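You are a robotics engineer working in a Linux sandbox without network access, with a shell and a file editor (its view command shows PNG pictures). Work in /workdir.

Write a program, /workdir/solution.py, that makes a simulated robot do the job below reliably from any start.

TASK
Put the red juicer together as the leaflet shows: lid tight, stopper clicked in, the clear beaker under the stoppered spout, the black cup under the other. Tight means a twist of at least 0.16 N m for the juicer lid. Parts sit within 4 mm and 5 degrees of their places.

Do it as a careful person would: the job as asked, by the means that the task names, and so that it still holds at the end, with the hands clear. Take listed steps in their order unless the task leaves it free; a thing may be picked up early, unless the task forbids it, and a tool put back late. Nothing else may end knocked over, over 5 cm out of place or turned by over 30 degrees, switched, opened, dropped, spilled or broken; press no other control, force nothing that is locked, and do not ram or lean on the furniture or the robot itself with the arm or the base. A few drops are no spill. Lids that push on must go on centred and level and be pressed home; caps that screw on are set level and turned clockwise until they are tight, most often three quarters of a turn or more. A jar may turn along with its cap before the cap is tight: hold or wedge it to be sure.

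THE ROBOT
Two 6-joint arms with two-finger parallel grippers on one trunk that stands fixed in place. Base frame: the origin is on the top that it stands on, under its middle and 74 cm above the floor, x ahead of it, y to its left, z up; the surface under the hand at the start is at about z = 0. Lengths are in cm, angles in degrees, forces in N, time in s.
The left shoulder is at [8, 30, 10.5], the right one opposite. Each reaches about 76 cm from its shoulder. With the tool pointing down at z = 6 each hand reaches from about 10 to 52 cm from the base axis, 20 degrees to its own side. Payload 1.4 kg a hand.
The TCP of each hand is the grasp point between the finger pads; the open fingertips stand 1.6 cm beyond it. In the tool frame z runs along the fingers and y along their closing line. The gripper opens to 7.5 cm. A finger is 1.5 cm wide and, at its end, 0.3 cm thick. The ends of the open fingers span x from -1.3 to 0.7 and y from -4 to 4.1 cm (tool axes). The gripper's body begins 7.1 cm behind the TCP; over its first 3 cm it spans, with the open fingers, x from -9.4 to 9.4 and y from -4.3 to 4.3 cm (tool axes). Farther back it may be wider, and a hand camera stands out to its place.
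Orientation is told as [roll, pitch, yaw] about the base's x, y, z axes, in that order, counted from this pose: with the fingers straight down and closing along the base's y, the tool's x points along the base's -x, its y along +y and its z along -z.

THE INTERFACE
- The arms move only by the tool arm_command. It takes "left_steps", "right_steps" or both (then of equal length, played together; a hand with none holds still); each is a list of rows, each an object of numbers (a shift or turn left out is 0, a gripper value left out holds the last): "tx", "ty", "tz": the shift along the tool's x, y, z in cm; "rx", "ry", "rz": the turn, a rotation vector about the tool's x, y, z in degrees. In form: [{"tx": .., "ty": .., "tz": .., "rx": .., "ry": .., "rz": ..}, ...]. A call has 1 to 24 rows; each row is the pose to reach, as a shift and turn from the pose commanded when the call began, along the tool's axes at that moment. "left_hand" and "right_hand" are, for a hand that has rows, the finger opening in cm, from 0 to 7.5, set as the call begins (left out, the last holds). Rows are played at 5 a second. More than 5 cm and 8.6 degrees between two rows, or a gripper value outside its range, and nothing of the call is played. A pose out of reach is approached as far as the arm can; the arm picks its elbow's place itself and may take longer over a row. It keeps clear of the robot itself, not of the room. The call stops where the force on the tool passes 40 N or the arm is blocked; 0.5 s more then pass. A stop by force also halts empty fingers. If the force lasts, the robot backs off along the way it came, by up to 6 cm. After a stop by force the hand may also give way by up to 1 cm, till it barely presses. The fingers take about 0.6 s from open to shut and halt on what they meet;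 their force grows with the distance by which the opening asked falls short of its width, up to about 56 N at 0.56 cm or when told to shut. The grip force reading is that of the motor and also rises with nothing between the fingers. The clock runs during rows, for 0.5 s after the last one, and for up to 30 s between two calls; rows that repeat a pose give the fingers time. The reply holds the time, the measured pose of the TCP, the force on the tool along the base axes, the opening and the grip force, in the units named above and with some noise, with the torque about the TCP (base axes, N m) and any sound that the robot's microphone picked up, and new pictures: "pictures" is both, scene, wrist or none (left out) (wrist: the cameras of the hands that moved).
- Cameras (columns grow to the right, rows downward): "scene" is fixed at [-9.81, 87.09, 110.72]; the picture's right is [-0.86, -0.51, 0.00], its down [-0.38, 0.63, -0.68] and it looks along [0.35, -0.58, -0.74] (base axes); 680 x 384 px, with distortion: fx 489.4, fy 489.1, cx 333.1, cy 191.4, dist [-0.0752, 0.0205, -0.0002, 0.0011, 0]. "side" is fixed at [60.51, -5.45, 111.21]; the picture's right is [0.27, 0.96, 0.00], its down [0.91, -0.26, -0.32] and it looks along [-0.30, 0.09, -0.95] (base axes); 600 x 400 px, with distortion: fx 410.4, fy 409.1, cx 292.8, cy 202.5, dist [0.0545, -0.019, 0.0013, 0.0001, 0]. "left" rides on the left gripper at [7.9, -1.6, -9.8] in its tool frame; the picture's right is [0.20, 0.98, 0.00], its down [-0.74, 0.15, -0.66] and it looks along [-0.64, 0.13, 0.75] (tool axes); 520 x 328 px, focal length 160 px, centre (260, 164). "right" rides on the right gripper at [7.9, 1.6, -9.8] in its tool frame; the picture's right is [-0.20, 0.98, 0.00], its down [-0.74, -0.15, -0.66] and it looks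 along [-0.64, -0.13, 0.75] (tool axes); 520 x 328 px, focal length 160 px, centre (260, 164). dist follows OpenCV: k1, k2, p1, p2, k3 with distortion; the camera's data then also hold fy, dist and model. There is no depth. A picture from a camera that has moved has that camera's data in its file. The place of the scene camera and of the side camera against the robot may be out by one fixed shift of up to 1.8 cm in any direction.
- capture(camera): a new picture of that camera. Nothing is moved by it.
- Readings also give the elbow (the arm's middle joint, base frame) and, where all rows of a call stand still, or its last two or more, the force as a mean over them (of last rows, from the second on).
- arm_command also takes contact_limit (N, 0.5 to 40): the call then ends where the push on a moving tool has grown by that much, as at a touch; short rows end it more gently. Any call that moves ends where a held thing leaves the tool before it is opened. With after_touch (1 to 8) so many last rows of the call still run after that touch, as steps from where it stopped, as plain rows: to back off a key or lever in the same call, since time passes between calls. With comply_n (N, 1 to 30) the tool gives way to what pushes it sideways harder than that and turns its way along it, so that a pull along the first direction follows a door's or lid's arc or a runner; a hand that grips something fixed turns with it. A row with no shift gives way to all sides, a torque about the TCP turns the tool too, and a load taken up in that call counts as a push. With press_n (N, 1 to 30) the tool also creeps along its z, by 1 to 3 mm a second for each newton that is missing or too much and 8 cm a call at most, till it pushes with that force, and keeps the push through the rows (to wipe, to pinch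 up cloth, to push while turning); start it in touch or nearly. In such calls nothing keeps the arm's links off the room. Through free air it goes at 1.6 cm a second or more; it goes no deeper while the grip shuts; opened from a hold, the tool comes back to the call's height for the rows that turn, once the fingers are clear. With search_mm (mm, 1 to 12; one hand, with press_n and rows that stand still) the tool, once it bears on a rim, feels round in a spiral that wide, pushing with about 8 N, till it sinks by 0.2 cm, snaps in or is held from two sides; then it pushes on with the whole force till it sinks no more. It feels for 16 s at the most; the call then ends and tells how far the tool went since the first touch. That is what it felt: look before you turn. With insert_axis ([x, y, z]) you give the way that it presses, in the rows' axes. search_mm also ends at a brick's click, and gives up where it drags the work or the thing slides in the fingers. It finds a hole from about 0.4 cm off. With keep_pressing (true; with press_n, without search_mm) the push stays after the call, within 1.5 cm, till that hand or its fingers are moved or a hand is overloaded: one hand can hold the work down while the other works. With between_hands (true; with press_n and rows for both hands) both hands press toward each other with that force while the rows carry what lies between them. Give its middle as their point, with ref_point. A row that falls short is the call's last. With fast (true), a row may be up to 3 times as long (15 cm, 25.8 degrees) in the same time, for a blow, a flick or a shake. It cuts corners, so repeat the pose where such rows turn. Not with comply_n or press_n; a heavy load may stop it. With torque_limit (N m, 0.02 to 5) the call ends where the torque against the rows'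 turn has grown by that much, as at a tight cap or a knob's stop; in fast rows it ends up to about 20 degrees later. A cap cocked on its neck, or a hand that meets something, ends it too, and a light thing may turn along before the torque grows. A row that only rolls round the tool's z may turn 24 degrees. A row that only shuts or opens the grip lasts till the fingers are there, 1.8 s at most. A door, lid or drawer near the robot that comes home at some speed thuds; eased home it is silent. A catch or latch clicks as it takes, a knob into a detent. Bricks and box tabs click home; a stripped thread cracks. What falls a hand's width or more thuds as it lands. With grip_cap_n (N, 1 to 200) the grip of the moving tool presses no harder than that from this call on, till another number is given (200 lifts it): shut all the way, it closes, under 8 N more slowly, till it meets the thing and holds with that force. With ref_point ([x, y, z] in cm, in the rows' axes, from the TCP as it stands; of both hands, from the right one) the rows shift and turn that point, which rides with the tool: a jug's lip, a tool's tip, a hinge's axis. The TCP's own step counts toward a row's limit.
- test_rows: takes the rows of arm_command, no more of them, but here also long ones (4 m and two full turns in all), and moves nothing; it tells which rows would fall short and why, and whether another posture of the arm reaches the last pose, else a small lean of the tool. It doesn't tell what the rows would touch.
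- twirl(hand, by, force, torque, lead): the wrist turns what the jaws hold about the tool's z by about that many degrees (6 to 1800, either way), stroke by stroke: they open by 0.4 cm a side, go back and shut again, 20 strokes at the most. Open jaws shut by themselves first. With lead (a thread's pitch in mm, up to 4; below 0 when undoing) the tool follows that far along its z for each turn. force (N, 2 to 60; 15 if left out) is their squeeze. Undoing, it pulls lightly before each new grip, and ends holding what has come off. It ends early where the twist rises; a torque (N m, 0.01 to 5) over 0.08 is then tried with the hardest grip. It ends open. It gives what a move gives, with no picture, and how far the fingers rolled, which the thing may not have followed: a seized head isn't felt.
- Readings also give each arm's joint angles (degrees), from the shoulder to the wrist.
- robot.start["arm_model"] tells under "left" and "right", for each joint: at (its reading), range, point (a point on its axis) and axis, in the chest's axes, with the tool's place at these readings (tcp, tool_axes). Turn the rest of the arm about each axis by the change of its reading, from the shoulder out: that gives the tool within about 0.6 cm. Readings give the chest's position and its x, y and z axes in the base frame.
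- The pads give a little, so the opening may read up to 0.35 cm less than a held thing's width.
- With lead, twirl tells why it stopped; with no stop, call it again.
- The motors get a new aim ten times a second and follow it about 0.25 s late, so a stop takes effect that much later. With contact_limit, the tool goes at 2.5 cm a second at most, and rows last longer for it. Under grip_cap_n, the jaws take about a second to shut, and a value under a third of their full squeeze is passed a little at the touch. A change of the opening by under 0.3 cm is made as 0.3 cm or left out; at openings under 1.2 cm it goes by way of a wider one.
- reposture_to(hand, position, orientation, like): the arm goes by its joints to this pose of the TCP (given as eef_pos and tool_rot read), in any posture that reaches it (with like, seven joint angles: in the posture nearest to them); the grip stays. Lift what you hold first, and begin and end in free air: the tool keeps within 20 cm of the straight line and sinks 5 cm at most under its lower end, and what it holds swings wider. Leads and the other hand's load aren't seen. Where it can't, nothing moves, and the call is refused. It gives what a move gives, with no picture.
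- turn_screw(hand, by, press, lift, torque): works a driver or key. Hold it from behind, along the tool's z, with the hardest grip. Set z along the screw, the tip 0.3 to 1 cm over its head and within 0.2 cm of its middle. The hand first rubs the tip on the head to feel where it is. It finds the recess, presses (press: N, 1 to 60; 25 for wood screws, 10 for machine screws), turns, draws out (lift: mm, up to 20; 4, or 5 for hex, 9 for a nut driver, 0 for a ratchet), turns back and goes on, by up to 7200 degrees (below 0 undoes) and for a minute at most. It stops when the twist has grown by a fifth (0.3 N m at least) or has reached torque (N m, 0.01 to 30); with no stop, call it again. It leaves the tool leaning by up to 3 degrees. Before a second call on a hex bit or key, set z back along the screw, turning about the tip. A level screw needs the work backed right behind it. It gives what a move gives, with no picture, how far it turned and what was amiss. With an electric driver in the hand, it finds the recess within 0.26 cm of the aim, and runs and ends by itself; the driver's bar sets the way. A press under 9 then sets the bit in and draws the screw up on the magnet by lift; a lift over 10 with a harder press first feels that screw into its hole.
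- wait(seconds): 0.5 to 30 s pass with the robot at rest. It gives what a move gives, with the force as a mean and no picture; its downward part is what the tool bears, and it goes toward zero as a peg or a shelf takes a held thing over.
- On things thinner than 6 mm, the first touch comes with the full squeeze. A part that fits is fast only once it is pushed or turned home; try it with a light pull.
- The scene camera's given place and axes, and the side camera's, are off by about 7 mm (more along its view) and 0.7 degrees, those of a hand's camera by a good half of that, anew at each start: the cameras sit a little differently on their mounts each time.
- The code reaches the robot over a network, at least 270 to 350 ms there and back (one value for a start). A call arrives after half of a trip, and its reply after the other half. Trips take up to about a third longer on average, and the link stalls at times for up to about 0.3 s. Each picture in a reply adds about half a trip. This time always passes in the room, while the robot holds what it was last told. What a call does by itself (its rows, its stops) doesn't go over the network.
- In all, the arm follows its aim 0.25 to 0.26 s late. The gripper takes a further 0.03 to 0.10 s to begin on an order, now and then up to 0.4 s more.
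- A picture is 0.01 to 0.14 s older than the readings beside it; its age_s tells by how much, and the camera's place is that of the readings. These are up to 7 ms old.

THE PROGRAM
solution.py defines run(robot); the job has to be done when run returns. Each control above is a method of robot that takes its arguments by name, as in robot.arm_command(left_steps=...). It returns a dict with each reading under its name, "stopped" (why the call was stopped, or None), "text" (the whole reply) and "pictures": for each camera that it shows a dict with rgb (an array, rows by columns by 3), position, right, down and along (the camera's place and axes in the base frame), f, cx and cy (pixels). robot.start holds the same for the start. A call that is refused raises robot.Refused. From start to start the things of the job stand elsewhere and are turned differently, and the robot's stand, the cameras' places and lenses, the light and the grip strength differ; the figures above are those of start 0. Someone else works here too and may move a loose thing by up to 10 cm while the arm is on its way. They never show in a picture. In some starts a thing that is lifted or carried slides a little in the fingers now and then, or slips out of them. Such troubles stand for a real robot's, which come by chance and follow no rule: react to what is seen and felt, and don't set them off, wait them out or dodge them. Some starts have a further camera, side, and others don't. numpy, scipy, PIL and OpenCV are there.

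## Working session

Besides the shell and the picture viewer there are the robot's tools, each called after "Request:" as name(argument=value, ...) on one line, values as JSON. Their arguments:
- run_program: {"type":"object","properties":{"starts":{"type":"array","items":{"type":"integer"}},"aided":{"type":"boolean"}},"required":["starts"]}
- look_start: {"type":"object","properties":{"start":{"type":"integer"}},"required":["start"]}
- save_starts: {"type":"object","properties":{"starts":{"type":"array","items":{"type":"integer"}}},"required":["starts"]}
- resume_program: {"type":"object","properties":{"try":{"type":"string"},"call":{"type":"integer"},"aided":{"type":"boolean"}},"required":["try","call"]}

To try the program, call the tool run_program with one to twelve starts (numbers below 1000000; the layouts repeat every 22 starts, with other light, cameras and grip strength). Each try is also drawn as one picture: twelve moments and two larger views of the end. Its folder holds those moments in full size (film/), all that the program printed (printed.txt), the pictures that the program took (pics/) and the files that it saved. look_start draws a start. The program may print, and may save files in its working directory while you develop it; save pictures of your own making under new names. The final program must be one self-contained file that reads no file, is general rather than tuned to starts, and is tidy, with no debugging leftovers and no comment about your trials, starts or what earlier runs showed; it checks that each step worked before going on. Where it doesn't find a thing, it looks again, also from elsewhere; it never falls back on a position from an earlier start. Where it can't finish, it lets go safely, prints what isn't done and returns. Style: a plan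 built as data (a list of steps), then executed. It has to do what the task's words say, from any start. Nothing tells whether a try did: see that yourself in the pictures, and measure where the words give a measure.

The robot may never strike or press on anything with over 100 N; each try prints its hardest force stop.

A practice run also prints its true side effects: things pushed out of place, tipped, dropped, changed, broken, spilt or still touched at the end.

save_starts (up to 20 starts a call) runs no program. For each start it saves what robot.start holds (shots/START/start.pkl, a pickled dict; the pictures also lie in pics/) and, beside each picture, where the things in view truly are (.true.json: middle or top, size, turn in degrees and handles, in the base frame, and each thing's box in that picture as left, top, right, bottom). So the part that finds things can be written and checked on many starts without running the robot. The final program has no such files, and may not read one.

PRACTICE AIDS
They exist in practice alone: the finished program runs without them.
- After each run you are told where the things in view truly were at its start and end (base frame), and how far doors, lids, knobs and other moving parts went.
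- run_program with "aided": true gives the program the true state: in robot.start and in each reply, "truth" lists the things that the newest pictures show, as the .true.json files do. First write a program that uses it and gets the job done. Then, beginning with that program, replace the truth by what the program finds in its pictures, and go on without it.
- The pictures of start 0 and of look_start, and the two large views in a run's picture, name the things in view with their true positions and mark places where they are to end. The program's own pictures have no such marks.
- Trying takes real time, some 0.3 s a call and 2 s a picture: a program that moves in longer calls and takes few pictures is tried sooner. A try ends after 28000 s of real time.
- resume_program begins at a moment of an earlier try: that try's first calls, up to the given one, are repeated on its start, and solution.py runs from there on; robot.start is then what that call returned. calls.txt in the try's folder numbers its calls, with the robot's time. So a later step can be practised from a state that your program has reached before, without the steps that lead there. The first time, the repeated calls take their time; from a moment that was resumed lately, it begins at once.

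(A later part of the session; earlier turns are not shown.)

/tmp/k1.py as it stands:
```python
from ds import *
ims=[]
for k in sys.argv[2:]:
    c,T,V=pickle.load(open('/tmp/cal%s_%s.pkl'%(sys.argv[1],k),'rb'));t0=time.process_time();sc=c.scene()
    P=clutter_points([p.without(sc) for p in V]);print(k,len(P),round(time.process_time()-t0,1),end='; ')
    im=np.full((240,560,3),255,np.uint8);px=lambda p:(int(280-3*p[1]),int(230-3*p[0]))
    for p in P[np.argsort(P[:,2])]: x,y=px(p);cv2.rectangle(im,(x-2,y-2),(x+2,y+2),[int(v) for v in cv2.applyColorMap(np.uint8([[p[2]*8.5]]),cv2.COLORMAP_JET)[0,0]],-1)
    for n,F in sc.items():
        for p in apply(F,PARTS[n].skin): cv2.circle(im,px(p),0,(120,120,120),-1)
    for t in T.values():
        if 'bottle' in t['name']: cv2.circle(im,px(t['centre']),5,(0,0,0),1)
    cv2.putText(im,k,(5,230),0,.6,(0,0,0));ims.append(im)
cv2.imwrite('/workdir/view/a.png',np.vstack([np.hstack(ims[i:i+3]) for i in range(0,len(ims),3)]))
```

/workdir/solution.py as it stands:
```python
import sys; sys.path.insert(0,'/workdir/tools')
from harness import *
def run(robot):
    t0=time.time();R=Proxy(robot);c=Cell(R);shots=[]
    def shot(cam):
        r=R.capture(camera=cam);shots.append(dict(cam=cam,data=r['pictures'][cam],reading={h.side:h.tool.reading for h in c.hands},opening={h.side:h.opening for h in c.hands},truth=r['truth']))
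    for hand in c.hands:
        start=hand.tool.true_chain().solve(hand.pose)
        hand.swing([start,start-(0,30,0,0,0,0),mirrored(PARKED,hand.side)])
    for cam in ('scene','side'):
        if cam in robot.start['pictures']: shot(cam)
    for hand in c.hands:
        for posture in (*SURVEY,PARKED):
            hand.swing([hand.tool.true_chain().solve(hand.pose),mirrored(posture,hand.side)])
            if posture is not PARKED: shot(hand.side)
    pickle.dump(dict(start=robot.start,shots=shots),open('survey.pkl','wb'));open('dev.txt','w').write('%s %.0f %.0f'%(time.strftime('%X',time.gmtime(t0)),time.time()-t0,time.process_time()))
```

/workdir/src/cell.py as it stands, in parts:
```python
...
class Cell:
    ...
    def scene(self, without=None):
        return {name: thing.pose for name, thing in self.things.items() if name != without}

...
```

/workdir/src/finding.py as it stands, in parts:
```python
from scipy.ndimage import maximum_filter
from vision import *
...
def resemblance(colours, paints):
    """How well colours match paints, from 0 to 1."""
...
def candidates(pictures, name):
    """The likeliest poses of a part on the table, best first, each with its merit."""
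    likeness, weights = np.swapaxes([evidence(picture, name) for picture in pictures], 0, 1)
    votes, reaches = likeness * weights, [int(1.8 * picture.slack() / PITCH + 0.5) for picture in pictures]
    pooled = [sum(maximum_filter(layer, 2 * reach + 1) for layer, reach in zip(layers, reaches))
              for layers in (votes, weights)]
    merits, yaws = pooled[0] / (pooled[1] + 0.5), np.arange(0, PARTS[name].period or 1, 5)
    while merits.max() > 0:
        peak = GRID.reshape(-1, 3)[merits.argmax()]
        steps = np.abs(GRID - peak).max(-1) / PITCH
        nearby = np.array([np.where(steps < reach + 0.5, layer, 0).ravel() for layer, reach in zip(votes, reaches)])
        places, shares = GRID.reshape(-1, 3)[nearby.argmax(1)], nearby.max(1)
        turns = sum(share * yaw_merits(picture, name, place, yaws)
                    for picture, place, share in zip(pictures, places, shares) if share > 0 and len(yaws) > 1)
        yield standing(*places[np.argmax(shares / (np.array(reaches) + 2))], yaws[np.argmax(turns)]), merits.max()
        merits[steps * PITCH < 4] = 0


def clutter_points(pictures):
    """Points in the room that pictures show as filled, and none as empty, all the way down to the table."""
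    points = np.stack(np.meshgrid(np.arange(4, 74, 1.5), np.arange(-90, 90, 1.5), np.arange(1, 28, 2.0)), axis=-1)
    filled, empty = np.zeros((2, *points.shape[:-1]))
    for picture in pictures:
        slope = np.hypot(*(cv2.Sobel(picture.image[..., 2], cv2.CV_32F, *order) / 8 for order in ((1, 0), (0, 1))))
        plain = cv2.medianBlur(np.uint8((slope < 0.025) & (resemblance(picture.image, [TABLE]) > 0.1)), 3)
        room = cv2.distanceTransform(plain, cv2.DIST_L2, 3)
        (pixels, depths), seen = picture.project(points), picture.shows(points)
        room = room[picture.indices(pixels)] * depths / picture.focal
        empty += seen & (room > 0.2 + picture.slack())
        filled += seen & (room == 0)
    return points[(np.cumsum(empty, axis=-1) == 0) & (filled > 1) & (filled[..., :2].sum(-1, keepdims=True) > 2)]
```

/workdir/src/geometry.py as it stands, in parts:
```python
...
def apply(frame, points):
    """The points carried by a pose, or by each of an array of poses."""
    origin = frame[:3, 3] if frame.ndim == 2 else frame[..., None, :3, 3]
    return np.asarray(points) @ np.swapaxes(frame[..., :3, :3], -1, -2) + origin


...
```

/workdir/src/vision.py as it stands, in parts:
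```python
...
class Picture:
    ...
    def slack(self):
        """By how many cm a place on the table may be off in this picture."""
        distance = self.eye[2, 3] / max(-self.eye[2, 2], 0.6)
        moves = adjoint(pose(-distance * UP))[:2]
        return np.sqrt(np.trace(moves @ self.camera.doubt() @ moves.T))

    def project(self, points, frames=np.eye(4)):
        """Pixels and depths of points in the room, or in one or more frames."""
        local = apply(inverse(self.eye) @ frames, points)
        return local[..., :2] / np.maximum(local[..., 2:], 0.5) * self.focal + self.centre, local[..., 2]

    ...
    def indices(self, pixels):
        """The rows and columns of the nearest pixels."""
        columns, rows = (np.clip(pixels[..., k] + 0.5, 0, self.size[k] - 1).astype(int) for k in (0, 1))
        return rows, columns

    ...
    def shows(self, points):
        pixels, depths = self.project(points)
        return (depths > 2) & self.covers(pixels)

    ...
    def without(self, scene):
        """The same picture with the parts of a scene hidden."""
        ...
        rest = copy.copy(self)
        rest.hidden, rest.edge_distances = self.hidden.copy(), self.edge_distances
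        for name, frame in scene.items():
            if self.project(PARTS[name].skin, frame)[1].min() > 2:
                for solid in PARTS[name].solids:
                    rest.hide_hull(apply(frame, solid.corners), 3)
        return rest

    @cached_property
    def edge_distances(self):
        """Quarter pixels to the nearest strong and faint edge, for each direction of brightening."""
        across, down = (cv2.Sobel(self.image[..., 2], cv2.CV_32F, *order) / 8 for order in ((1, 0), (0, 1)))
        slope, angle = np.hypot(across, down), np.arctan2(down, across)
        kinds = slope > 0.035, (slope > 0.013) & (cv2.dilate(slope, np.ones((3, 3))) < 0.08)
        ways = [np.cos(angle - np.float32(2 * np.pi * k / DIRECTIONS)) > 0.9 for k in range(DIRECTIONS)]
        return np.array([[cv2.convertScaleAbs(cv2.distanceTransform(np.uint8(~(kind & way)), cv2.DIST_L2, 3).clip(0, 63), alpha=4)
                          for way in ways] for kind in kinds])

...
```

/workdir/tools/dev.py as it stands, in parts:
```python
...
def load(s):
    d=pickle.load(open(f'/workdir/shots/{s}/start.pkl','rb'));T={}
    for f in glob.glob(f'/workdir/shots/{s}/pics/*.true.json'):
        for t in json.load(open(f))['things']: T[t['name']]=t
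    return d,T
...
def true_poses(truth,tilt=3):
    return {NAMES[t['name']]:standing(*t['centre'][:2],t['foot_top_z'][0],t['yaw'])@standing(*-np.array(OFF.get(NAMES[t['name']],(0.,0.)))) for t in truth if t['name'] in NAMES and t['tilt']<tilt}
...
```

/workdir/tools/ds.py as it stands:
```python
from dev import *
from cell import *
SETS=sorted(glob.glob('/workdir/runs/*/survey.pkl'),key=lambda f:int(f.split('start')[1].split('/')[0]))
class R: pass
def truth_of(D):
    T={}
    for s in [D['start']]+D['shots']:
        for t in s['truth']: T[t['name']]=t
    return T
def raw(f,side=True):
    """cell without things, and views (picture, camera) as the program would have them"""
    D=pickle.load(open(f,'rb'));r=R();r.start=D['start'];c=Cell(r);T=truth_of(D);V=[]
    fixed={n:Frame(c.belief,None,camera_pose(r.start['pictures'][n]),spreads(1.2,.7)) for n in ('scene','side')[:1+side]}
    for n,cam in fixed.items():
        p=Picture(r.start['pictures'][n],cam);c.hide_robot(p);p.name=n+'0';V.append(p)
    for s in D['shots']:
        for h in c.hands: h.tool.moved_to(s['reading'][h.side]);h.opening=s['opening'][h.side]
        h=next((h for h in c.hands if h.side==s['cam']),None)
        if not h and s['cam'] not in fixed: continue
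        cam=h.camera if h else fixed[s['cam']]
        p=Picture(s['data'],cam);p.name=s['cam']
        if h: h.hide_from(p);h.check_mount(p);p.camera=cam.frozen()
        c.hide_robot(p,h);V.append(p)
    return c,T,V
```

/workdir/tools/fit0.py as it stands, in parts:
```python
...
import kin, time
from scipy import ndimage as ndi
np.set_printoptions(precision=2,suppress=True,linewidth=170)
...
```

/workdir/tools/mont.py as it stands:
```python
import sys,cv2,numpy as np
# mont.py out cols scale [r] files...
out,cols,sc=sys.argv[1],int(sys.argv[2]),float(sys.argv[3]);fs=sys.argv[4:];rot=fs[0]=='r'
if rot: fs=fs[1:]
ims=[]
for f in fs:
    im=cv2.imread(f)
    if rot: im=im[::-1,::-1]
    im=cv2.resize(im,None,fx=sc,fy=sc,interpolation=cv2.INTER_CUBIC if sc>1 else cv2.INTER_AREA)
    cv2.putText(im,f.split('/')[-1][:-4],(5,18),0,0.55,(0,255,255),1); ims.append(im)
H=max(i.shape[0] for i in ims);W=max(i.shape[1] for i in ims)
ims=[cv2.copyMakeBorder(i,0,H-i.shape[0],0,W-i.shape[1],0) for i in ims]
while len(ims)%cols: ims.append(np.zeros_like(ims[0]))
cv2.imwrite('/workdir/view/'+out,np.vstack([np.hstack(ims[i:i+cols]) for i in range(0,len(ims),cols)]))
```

View /workdir/view/a.png

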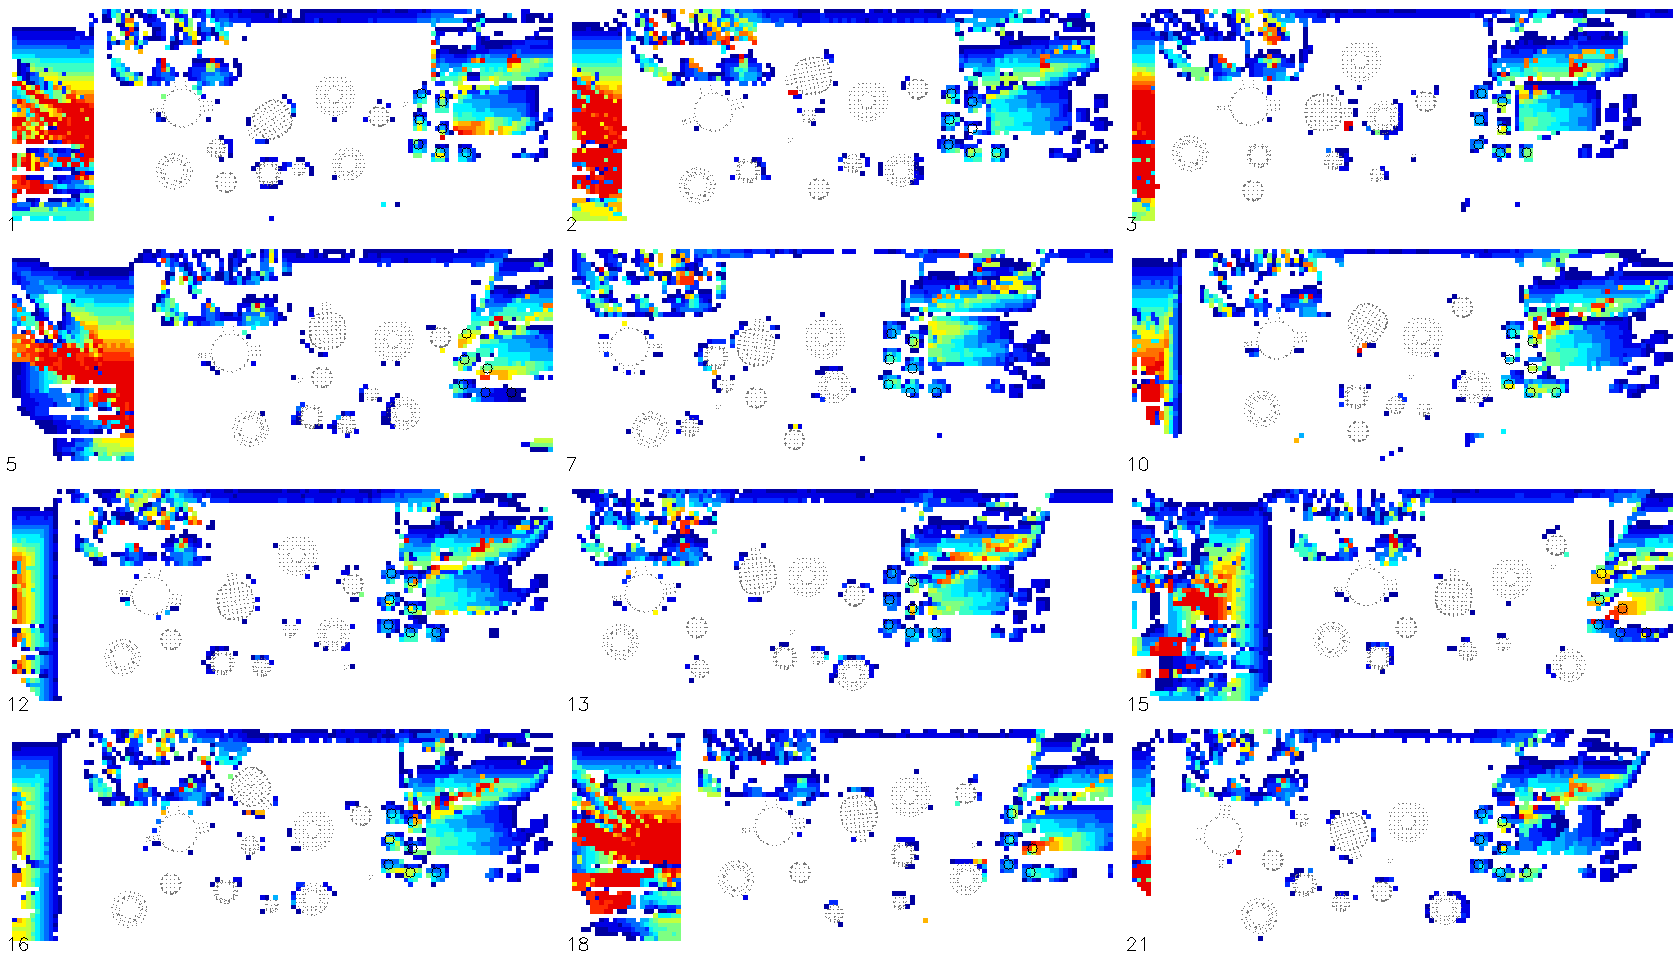

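```bash
cd /workdir; python - <<'E'
s=open('/workdir/src/finding.py').read()
s=s[:s.index('def clutter_points')]+'''def clutter_points(pictures, scene):
    """Points of whatever else stands on the table: pictures show them as filled, and none as empty."""
    points = np.stack(np.meshgrid(np.arange(4, 74, 1.5), np.arange(-90, 90, 1.5), np.arange(1, 28, 2.0)), axis=-1)
    filled, empty = np.zeros((2, *points.shape[:-1]))
    for picture in (picture.without(scene) for picture in pictures):
        slope = np.hypot(*picture.gradient())
        plain = cv2.medianBlur(np.uint8((slope < 0.025) & (resemblance(picture.image, [TABLE]) > 0.1)), 3)
        (pixels, depths), seen = picture.project(points), picture.shows(points)
        room = cv2.distanceTransform(plain, cv2.DIST_L2, 3)[picture.indices(pixels)] * depths / picture.focal
        empty += seen & (room > 0.2 + picture.slack())
        filled += seen & (room == 0)
    heights = (points[..., 2] * ((np.cumsum(empty, axis=-1) == 0) & (filled > 1))).max(-1)
    footprints = cKDTree(np.vstack([apply(frame, PARTS[name].skin)[:, :2] for name, frame in scene.items()]))
    apart = footprints.query(points[..., 0, :2])[0] > 2
    solid = ndimage.binary_opening(apart & (heights > 0) & (filled[..., :2].sum(-1) > 2), np.ones((2, 2)))
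    heights = apart * ndimage.grey_closing(solid * heights, 7)
    return points[points[..., 2] <= heights[..., None]]
'''
s=s.replace("from scipy.ndimage import maximum_filter","from scipy import ndimage").replace("sum(maximum_filter(","sum(ndimage.maximum_filter(")
open('/workdir/src/finding.py','w').write(s)
s=open('/workdir/src/vision.py').read()
s=s.replace('''    @cached_property
''','''    def gradient(self):
        """How fast the blue rises to the right and downward; every paint is darker in it than the table."""
        return [cv2.Sobel(self.image[..., 2], cv2.CV_32F, *order) / 8 for order in ((1, 0), (0, 1))]

    @cached_property
''').replace('''        across, down = (cv2.Sobel(self.image[..., 2], cv2.CV_32F, *order) / 8 for order in ((1, 0), (0, 1)))
''','''        across, down = self.gradient()
''')
open('/workdir/src/vision.py','w').write(s)
E
sed -i 's/clutter_points(\[p.without(sc) for p in V\])/clutter_points(V,sc)/' /tmp/k1.py; tools/py /tmp/k1.py 0 1 2 3 5 7 10 12 13 15 16 18 21; cat runs/013_start0/solution.py 2>/dev/null | head -60; ls runs/013_start0 | head -20
```

```text
1 16306 0.4; 2 13944 0.3; 3 10627 0.3; 5 15339 0.3; 7 8581 0.3; 10 10542 0.3; 12 11470 0.3; 13 8823 0.3; 15 15853 0.3; 16 11622 0.3; 18 15984 0.3; 21 7765 0.2; import sys; sys.path.insert(0,'/workdir/tools')
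from xp import *
def fixaug(c):
    c.put('auger',c.things['base'],c.things['base'].pose@pose((0,0,13.1)),spreads(.1,1));fit(c,'lid')
def screw(c):
    hand=c.hands[1];g=PARTS['lid'].grip;tl(c,hand)
    at=lambda h,z=19.1:pose(c.things['base'].pose[:3,3]+UP*z)@g.poses(np.array([h]),65)[0]
    c.travel(hand,shifted(at(75),HOVER),7.5);hand.glide(at(75));hand.settle(at(75));c.look(hand)
    for k in range(6):
        hand.set_fingers(0,20);print('stroke',k,'w',hand.opening,hand.reply['right_moment'])
        for h in (45,15,-15):
            st=hand.follow([at(x) for x in np.linspace(h+30,h,7)[1:]],torque_limit=.3)
            c.report(hand,'lid',at(h));print('    M',hand.reply['right_moment'],st)
            if st: print(hand.reply['text']);break
        tl(c,hand);hand.set_fingers(7.5)
        if st: break
        hand.follow([at(x) for x in np.linspace(-15,75,15)[1:]]);hand.settle(at(75))
    tl(c,hand)
def run(robot): go(robot,PLAN[:5]+[(fixaug,),(screw,)],('011_start0',5))
calls.txt
ck5.pkl
ck6.pkl
ck7.pkl
dev.txt
film
film.png
log.pkl
ov_033.jpg
ov_034.jpg
ov_035.jpg
ov_036.jpg
ov_037.jpg
ov_038.jpg
pics
printed.txt
solution.py
```

View /workdir/view/a.png

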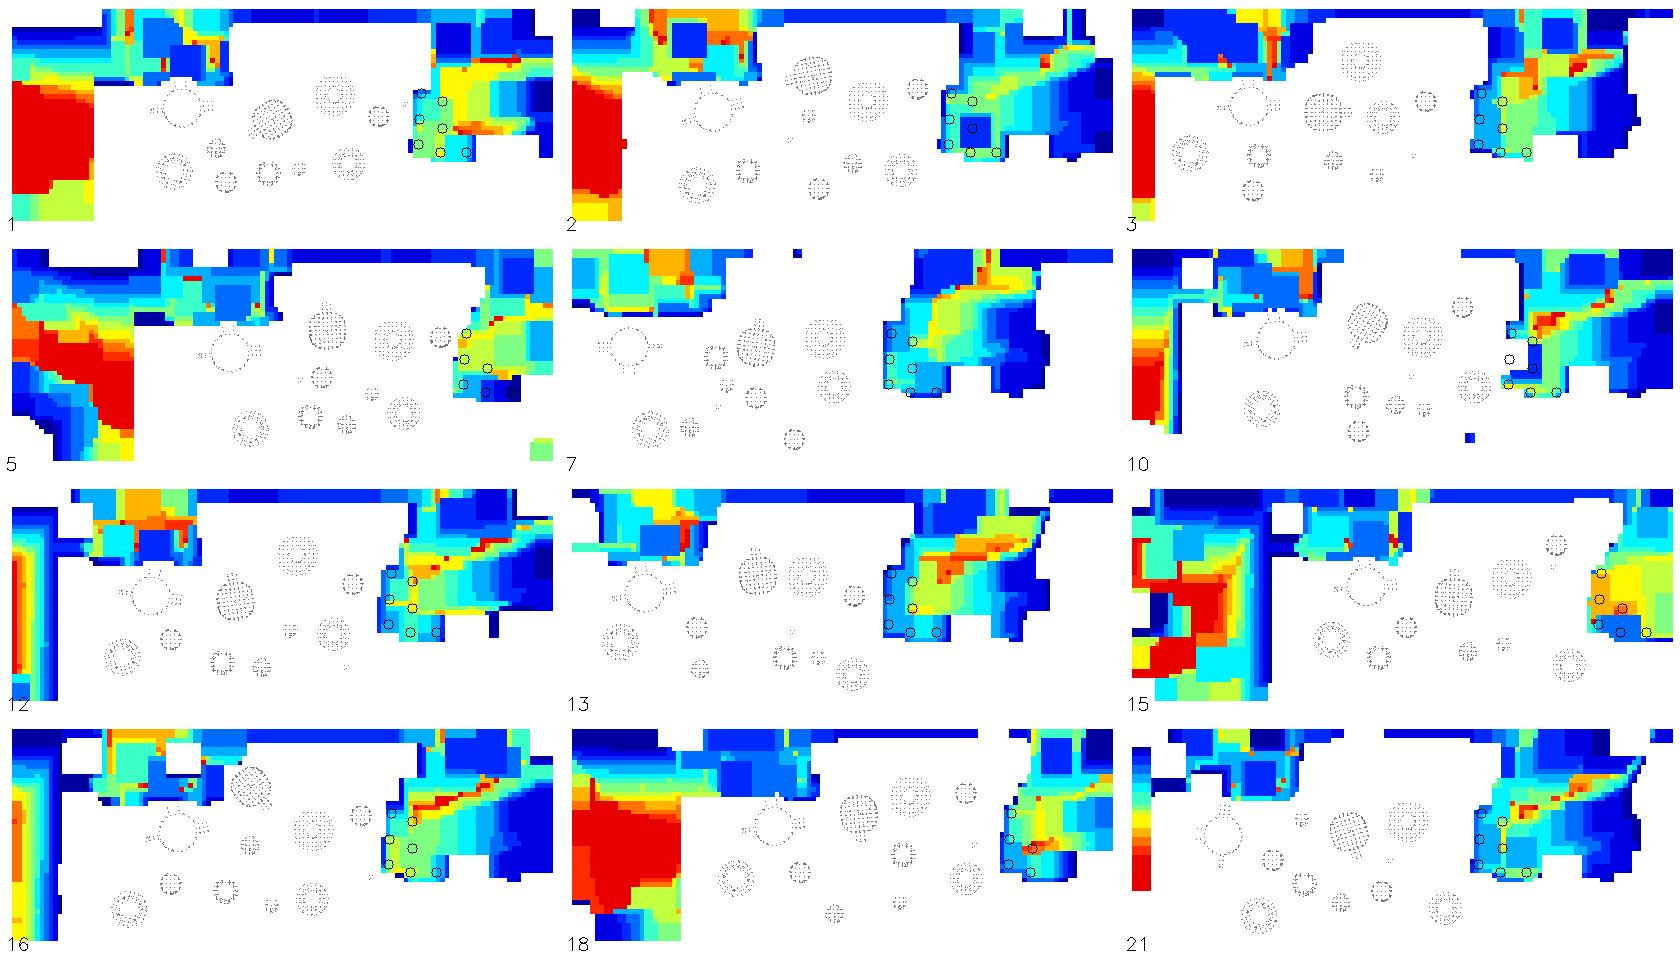

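```bash
cd /workdir; python - <<'E'
s=open('/workdir/src/finding.py').read()
s=s.replace("filled += seen & (room == 0)","filled += seen & (room < 0.3)")
s=s.replace('''    solid = ndimage.binary_opening(apart & (heights > 0) & (filled[..., :2].sum(-1) > 2), np.ones((2, 2)))
''','''    solid = apart & (heights > 0) & (filled[..., :2].sum(-1) > 2)
    solid &= ndimage.convolve(np.int_(solid), np.ones((3, 3), int)) > 2
''')
open('/workdir/src/finding.py','w').write(s)
E
cat > /tmp/k2.py <<'E'
from ds import *
for sd in '01':
  for f in sorted(glob.glob('/tmp/cal%s_*.pkl'%sd)):
    c,T,V=pickle.load(open(f,'rb'));sc=c.scene();P=clutter_points(V,sc);tr=cKDTree(P);off=np.mean([sc[n][:3,3]-F[:3,3] for n,F in true_poses(T.values()).items()],0)
    d=[tr.query(np.r_[t['centre'][:2],7]+off)[0] for t in T.values() if 'bottle' in t['name']]
    near={n:tr.query(apply(F,PARTS[n].skin))[0].min() for n,F in sc.items()}
    print(f[8:-4],'b%.1f'%max(d),[n[:3] for n in near if near[n]<3],end='; ')
E
tools/py /tmp/k2.py; echo; cat runs/014_start0/solution.py runs/018_start0/solution.py tools/xp.py; grep -v "^  L" runs/013_start0/dev.txt | tail -32 | cut -c1-150 | sed 's/  */ /g'
```

```text
0_1 b0.9 ['bas', 'dru', 'sto']; 0_10 b0.8 ['dru']; 0_12 b0.6 ['dru']; 0_13 b0.8 ['dru', 'cup']; 0_15 b0.8 ['dru']; 0_16 b0.7 ['bas', 'dru']; 0_18 b0.9 ['bas', 'dru', 'cup']; 0_2 b1.0 ['bas', 'dru']; 0_21 b0.9 ['hop', 'dru']; 0_3 b0.8 ['bas', 'dru']; 0_5 b4.5 ['bas', 'dru']; 0_7 b0.9 ['bas', 'pus', 'str']; 1_1 b0.7 ['dru', 'sto']; 1_10 b0.7 ['dru']; 1_12 b1.0 ['hop', 'dru']; 1_13 b0.7 []; 1_15 b0.8 ['bas', 'dru']; 1_16 b0.7 ['bas', 'dru']; 1_18 b0.7 ['dru']; 1_2 b0.8 ['bas', 'dru']; 1_21 b0.9 ['hop', 'dru']; 1_3 b0.7 ['dru']; 1_5 b0.8 ['bas', 'dru']; 1_7 b0.9 ['bas', 'lid']; 
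import sys; sys.path.insert(0,'/workdir/tools')
from xp import *
def wind(c):
    hand=c.hands[1];g=PARTS['lid'].grip;R=c.robot
    at=lambda h,z=18.8:pose(c.things['base'].pose[:3,3]+UP*z)@g.poses(np.array([h]),65)[0]
    for force,h0 in ((10,70),(20,55),(50,40)):
        hand.glide(at(h0));hand.settle(at(h0));hand.set_fingers(0,force);print('force',force,hand.reply['right_grip_force'],hand.opening)
        a0=hand.aim;r0=hand.tool.reading;c0=pose(r0[:3,3])
        for k in range(1,7):
            T=c0@standing(yaw=-3*k)@inverse(c0);T=shifted(T@a0,0)
            hand.command([T]*3,hand.aim);r=hand.reply
            print(' cmd',3*k,'read %.1f'%-np.degrees(twist_between(r0,hand.tool.reading)[5]),'M',r['right_moment'],'F',r['right_force'],hand.opening,[x for x in r['text'].split('\n') if 'sound' in x or 'crack' in x])
            if k%2==0: tl(c,hand)
        hand.set_fingers(7.5);hand.relax();print(hand.reply['right_moment']);tl(c,hand)
def run(robot): go(robot,[None]*7+[(wind,)],('013_start0',7))
import sys; sys.path.insert(0,'/workdir/tools')
from xp import *
def ts(c,hand):
    R=c.robot;r=R.capture(camera=hand.side);t=R.truth
    print('   ',[(t[n]['centre'],t[n]['foot_top_z'],t[n]['tilt']) for n in ('spout stopper','juicer drum')],[x for x in r if x not in('stopped','text','time_s','truth','taken','pictures')])
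def extra(hand):
    r=hand.reply;e={x:r[x] for x in r if not x.startswith(('left','right','chest')) and x not in ('text','time_s','truth','pictures','stopped')}
    if e: print('EXTRA',e)
    return e
def options(c,hand):
    S=c.things['drum'].pose@pose((-9.22,0,2.55))
    G=np.array([S@standing(yaw=h)@pose(axes=euler('y',-90)@TOOL_DOWN@euler('z',r))@pose((-.1,0,-.6)) for h in HEADINGS for r in (90,-90)])
    st=c.space(hand).strain(np.stack([G,G@pose((0,0,-2)),G@pose((0,0,-4))],1),7.5,.2);print(hand.side,{(HEADINGS[i//2],i%2):round(s,1) for i,s in enumerate(st) if s<99})
    return G[st.argmin()]
def stop(c):
    name='stopper';hand=c.hands[0];thing=c.things[name];T=options(c,hand)
    c.travel(hand,T@pose((0,0,-4)),7.5);c.look(hand);T=options(c,hand);hand.glide(T);hand.settle(T);c.look(hand)
    for f in (8,12,16,20,25,30,40,200):
        hand.set_fingers(0,f);c.report(hand,name,T);print(f,hand.reply['left_grip_force']);e=extra(hand)
        if e: print(hand.reply['text'])
        if e or f in (20,200): ts(c,hand)
    hand.set_fingers(7.5);extra(hand);hand.glide(T@pose((0,0,-4)));c.look(hand);ts(c,hand)
def run(robot): go(robot,[None]*11+[(stop,)],('016_start0',11))
if __name__=='__main__':
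    c=pickle.load(open('runs/016_start0/ck11.pkl','rb'));options(c,c.hands[0])
from harness import *
def arc(c,hand,name,tilt):
    part=PARTS[name];sp=c.space(hand,name);T=pose(c.things['base'].pose[:3,3]+UP*c.things[name].pose[2,3])
    tools=T@part.grip.poses(HEADINGS,tilt);st=sp.strain(tools[:,None],7.5,.3)
    print(tilt,hand.side,{int(h):round(float(s),1) for h,s in zip(HEADINGS,st) if np.isfinite(s)});return st
def tl(c,hand):
    R=c.robot;r=R.capture(camera=hand.side);t=R.truth
    print('   lid',{k:v for k,v in t['juicer lid'].items() if k not in('name','box','size')},'drum',t['juicer drum']['yaw'],'base',t['juicer base']['yaw'],t['juicer base']['centre'])
 lid {'centre': [47.7, -4.0, 22.5], 'yaw': -111.0, 'tilt': 0, 'foot_top_z': [18.8, 26.3]} drum -103.0 base -102.0 [49.1, -4.4, 9.0]
stroke 3 w 5.7 [-0.01, 0.05, 0.04]
 STOP 214 stopped in row 3 (right hand): the torque grew by the amount asked; the commanded pose is now the measured one
 #214 off [-0.02 -0.01 -0.11] [ 0.2 -0.2 27.1] lag [0. 0. 0.] F [-2.8, -2.2, -0.3] w 5.75
 M [-0.02, -0.05, -0.16] stopped in row 3 (right hand): the torque grew by the amount asked; the commanded pose is now the measured one
time_s: 398.0
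left_eef_pos: [25.99, 48.32, 23.31]
left_tool_rot: [-6.8, -65.2, 51.1]
left_force: [0.1, -0.6, 0.4]
left_moment: [-0.02, -0.01, 0.01]
left_grip_width: 1.2
left_grip_force: 0.1
left_joint angles: [-42.5, -45.3, 0.0, 130.0, 29.8, 91.0, 3.6]
left_elbow: [-6.4, 18.7, 29.1]
right_eef_pos: [47.67, -4.56, 24.83]
right_tool_rot: [1.3, -66.3, 72.7]
right_force: [-2.8, -2.2, -0.3]
right_moment: [-0.02, -0.05, -0.16]
right_grip_width: 5.75
right_grip_force: 18.9
right_joint angles: [18.2, 16.2, 0.0, 77.9, 34.0, 40.6, -30.2]
right_elbow: [14.89, -27.11, 35.91]
right joints allow a turn about the tool's z of: [150.0, -90.0]
chest position: [0.0, -0.02, 10.5]
chest axes: [[1.0, 0.0, 0.0], [0.0, 1.0, 0.0], [0.0, 0.0, 1.0]]
stopped in row 3 (right hand): the torque grew by the amount asked; the commanded pose is now the measured one
 lid {'centre': [47.7, -4.2, 22.5], 'yaw': -110.0, 'tilt': 0, 'foot_top_z': [18.8, 26.3]} drum -101.0 base -102.0 [49.1, -4.4, 9.0]
 lid {'centre': [47.7, -4.2, 22.5], 'yaw': -110.0, 'tilt': 0, 'foot_top_z': [18.8, 26.3]} drum -101.0 base -102.0 [49.1, -4.4, 9.0]
 strainer true [ 0.12 -0.08 13.1 ] y176 t0 | est [-0.13 0.07 13.12] y-180 t0.4
 auger true [ 0.1 0.02 13.1 ] y-176 t0 | est [-0. -0. 13.1] y0 t0.0
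 lid true [ 0.1 0.02 18.8 ] y-8 t0 | est [-0.02 0.09 19.09] y-101 t0.4
END 7 call 217 t252 cpu9
```

```bash
cd /workdir; python - <<'E'
s=open('/workdir/src/finding.py').read()
s=s.replace('''    apart = footprints.query(points[..., 0, :2])[0] > 2
    solid = apart & (heights > 0) & (filled[..., :2].sum(-1) > 2)
    solid &= ndimage.convolve(np.int_(solid), np.ones((3, 3), int)) > 2
    heights = apart * ndimage.grey_closing(solid * heights, 7)
''','''    apart = footprints.query(points[..., 0, :2])[0]
    solid = (apart > 2) & (heights > 0) & (filled[..., :2].sum(-1) > 2)
    cores = solid & (apart > 4) & (ndimage.convolve(np.int_(solid), np.ones((3, 3), int)) > 2)
    solid &= ndimage.binary_dilation(cores, np.ones((3, 3)))
    heights = (apart > 2) * ndimage.grey_closing(solid * heights, 7)
''')
open('/workdir/src/finding.py','w').write(s)
E
tools/py /tmp/k2.py; echo; grep -v "^  L\|^   lid" runs/014_start0/dev.txt | cut -c1-110 | sed 's/  */ /g' | head -24; grep "^  L\|STEP" runs/011_start0/dev.txt; ls runs/011_start0/ runs/011_start0/pics | tr '\n' ' '
```

```text
0_1 b0.9 ['dru', 'sto']; 0_10 b0.8 ['dru']; 0_12 b0.6 ['dru']; 0_13 b0.8 ['dru']; 0_15 b0.8 ['dru']; 0_16 b0.7 ['bas', 'dru']; 0_18 b0.9 ['dru']; 0_2 b1.0 ['dru']; 0_21 b0.9 ['dru']; 0_3 b0.8 ['dru']; 0_5 b4.5 ['dru']; 0_7 b0.9 []; 1_1 b0.7 ['dru', 'sto']; 1_10 b0.7 ['dru']; 1_12 b1.0 ['dru']; 1_13 b0.7 []; 1_15 b0.8 ['dru']; 1_16 b0.7 ['bas', 'dru']; 1_18 b0.7 ['dru']; 1_2 b0.8 ['dru']; 1_21 b0.9 ['dru']; 1_3 b0.7 ['dru']; 1_5 b0.8 ['dru']; 1_7 b0.9 []; 
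STEP 7 wind [] call 217 t0 cpu1
force 10 11.2 5.75
 cmd 3 read 2.1 M [0.03, 0.17, 0.19] F [1.9, 1.1, 0.1] 5.75 []
 cmd 6 read 4.8 M [0.01, 0.02, 0.19] F [2.5, -0.1, 0.1] 5.75 []
 cmd 9 read 8.1 M [-0.05, -0.05, 0.13] F [1.3, 0.1, 0.1] 5.75 []
 cmd 12 read 11.1 M [-0.06, -0.19, 0.06] F [1.3, -0.1, 0.0] 5.7 []
 cmd 15 read 14.2 M [-0.01, 0.04, 0.07] F [2.0, -0.8, 0.7] 5.65 []
 cmd 18 read 17.4 M [0.06, 0.02, 0.25] F [0.2, -0.7, -0.7] 5.6 []
[0.0, 0.01, -0.01]
force 20 17.1 5.62
 cmd 3 read 2.2 M [0.06, 0.11, 0.2] F [1.8, -0.2, 0.4] 5.58 []
 cmd 6 read 4.5 M [0.17, -0.01, 0.38] F [-0.9, -0.9, -0.4] 5.58 []
 cmd 9 read 6.8 M [0.03, -0.05, 0.52] F [2.2, -0.2, 0.2] 5.6 []
 cmd 12 read 9.4 M [0.01, 0.04, 0.65] F [3.1, 0.4, 0.5] 5.65 []
 cmd 15 read 12.2 M [-0.01, 0.01, 0.71] F [3.4, -0.6, 0.5] 5.67 []
 cmd 18 read 15.1 M [0.01, -0.05, 0.62] F [2.9, -0.3, 0.5] 5.72 []
[0.02, -0.03, -0.03]
force 50 46.2 5.7
 cmd 3 read 0.8 M [0.1, 0.08, 0.49] F [1.7, -1.4, 0.3] 5.7 []
 cmd 6 read 2.7 M [0.06, 0.07, 0.69] F [2.9, -1.0, 0.4] 5.7 []
 cmd 9 read 5.3 M [-0.01, -0.08, 0.77] F [1.0, -2.2, 0.3] 5.7 []
 cmd 12 read 8.1 M [-0.05, -0.01, 0.82] F [2.0, -0.1, 0.2] 5.7 []
 cmd 15 read 10.7 M [-0.09, -0.01, 0.91] F [1.7, -1.2, 0.2] 5.7 []
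 cmd 18 read 13.6 M [-0.03, -0.05, 0.84] F [-0.2, -1.1, 0.2] 5.7 []
STEP 3 fit ['strainer'] call 101 t0 cpu1
  L23 #103 bas68 dru96 wip80 str71
  L24 #110 bas63 dru89 str77 wip74
  L25 #112 dru89 bas91 str78 wip80
  L26 #122 dru66 bas79 wip46 str49
  L27 #126 dru67 bas42 wip34 str66
STEP 4 fit ['auger'] call 126 t72 cpu11
  L28 #128 aug51 bea87
  L29 #135 aug56 bea39
  L30 #137 dru90 bas100 wip72 aug23 str52
  L31 #149 dru64 bas32 wip36 str34 aug30
  L32 #153 dru77 bas52 wip53 str62 aug31
STEP 5 fit ['lid'] call 153 t146 cpu17
  L33 #155 lid40 bas65 dru80 wip64 str43
  L34 #162 lid71 bas78 dru85 wip69 str34
  L35 #164 dru50 lid72 bas56 wip0 str74 aug17
  L36 #173 dru65 lid19 wip38 str47 aug22
  L37 #177 dru56 bas31 lid40 str38 aug23
runs/011_start0/: calls.txt ck3.pkl ck4.pkl ck5.pkl dev.txt film film.png log.pkl ov_023.jpg ov_024.jpg ov_025.jpg ov_026.jpg ov_027.jpg ov_028.jpg ov_029.jpg ov_030.jpg ov_031.jpg ov_032.jpg ov_033.jpg ov_034.jpg ov_035.jpg ov_036.jpg ov_037.jpg pics printed.txt solution.py  runs/011_start0/pics: 129_right.json 129_right.png 131_right.json 131_right.png 139_right.json 139_right.png 142_right.json 142_right.png 153_right.json 153_right.png 157_right.json 157_right.png 159_right.json 159_right.png 167_right.json 167_right.png 170_right.json 170_right.png 183_right.json 183_right.png 187_right.json 187_right.png 189_right.json 189_right.png 197_right.json 197_right.png 199_right.json 199_right.png 209_right.json 209_right.png 213_right.json 213_right.png 
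```

```bash
cd /workdir/runs/011_start0; python /workdir/tools/mont.py a.png 2 1 ov_029.jpg ov_030.jpg ov_032.jpg ov_033.jpg ov_036.jpg ov_037.jpg
```

```text
(no output)
```

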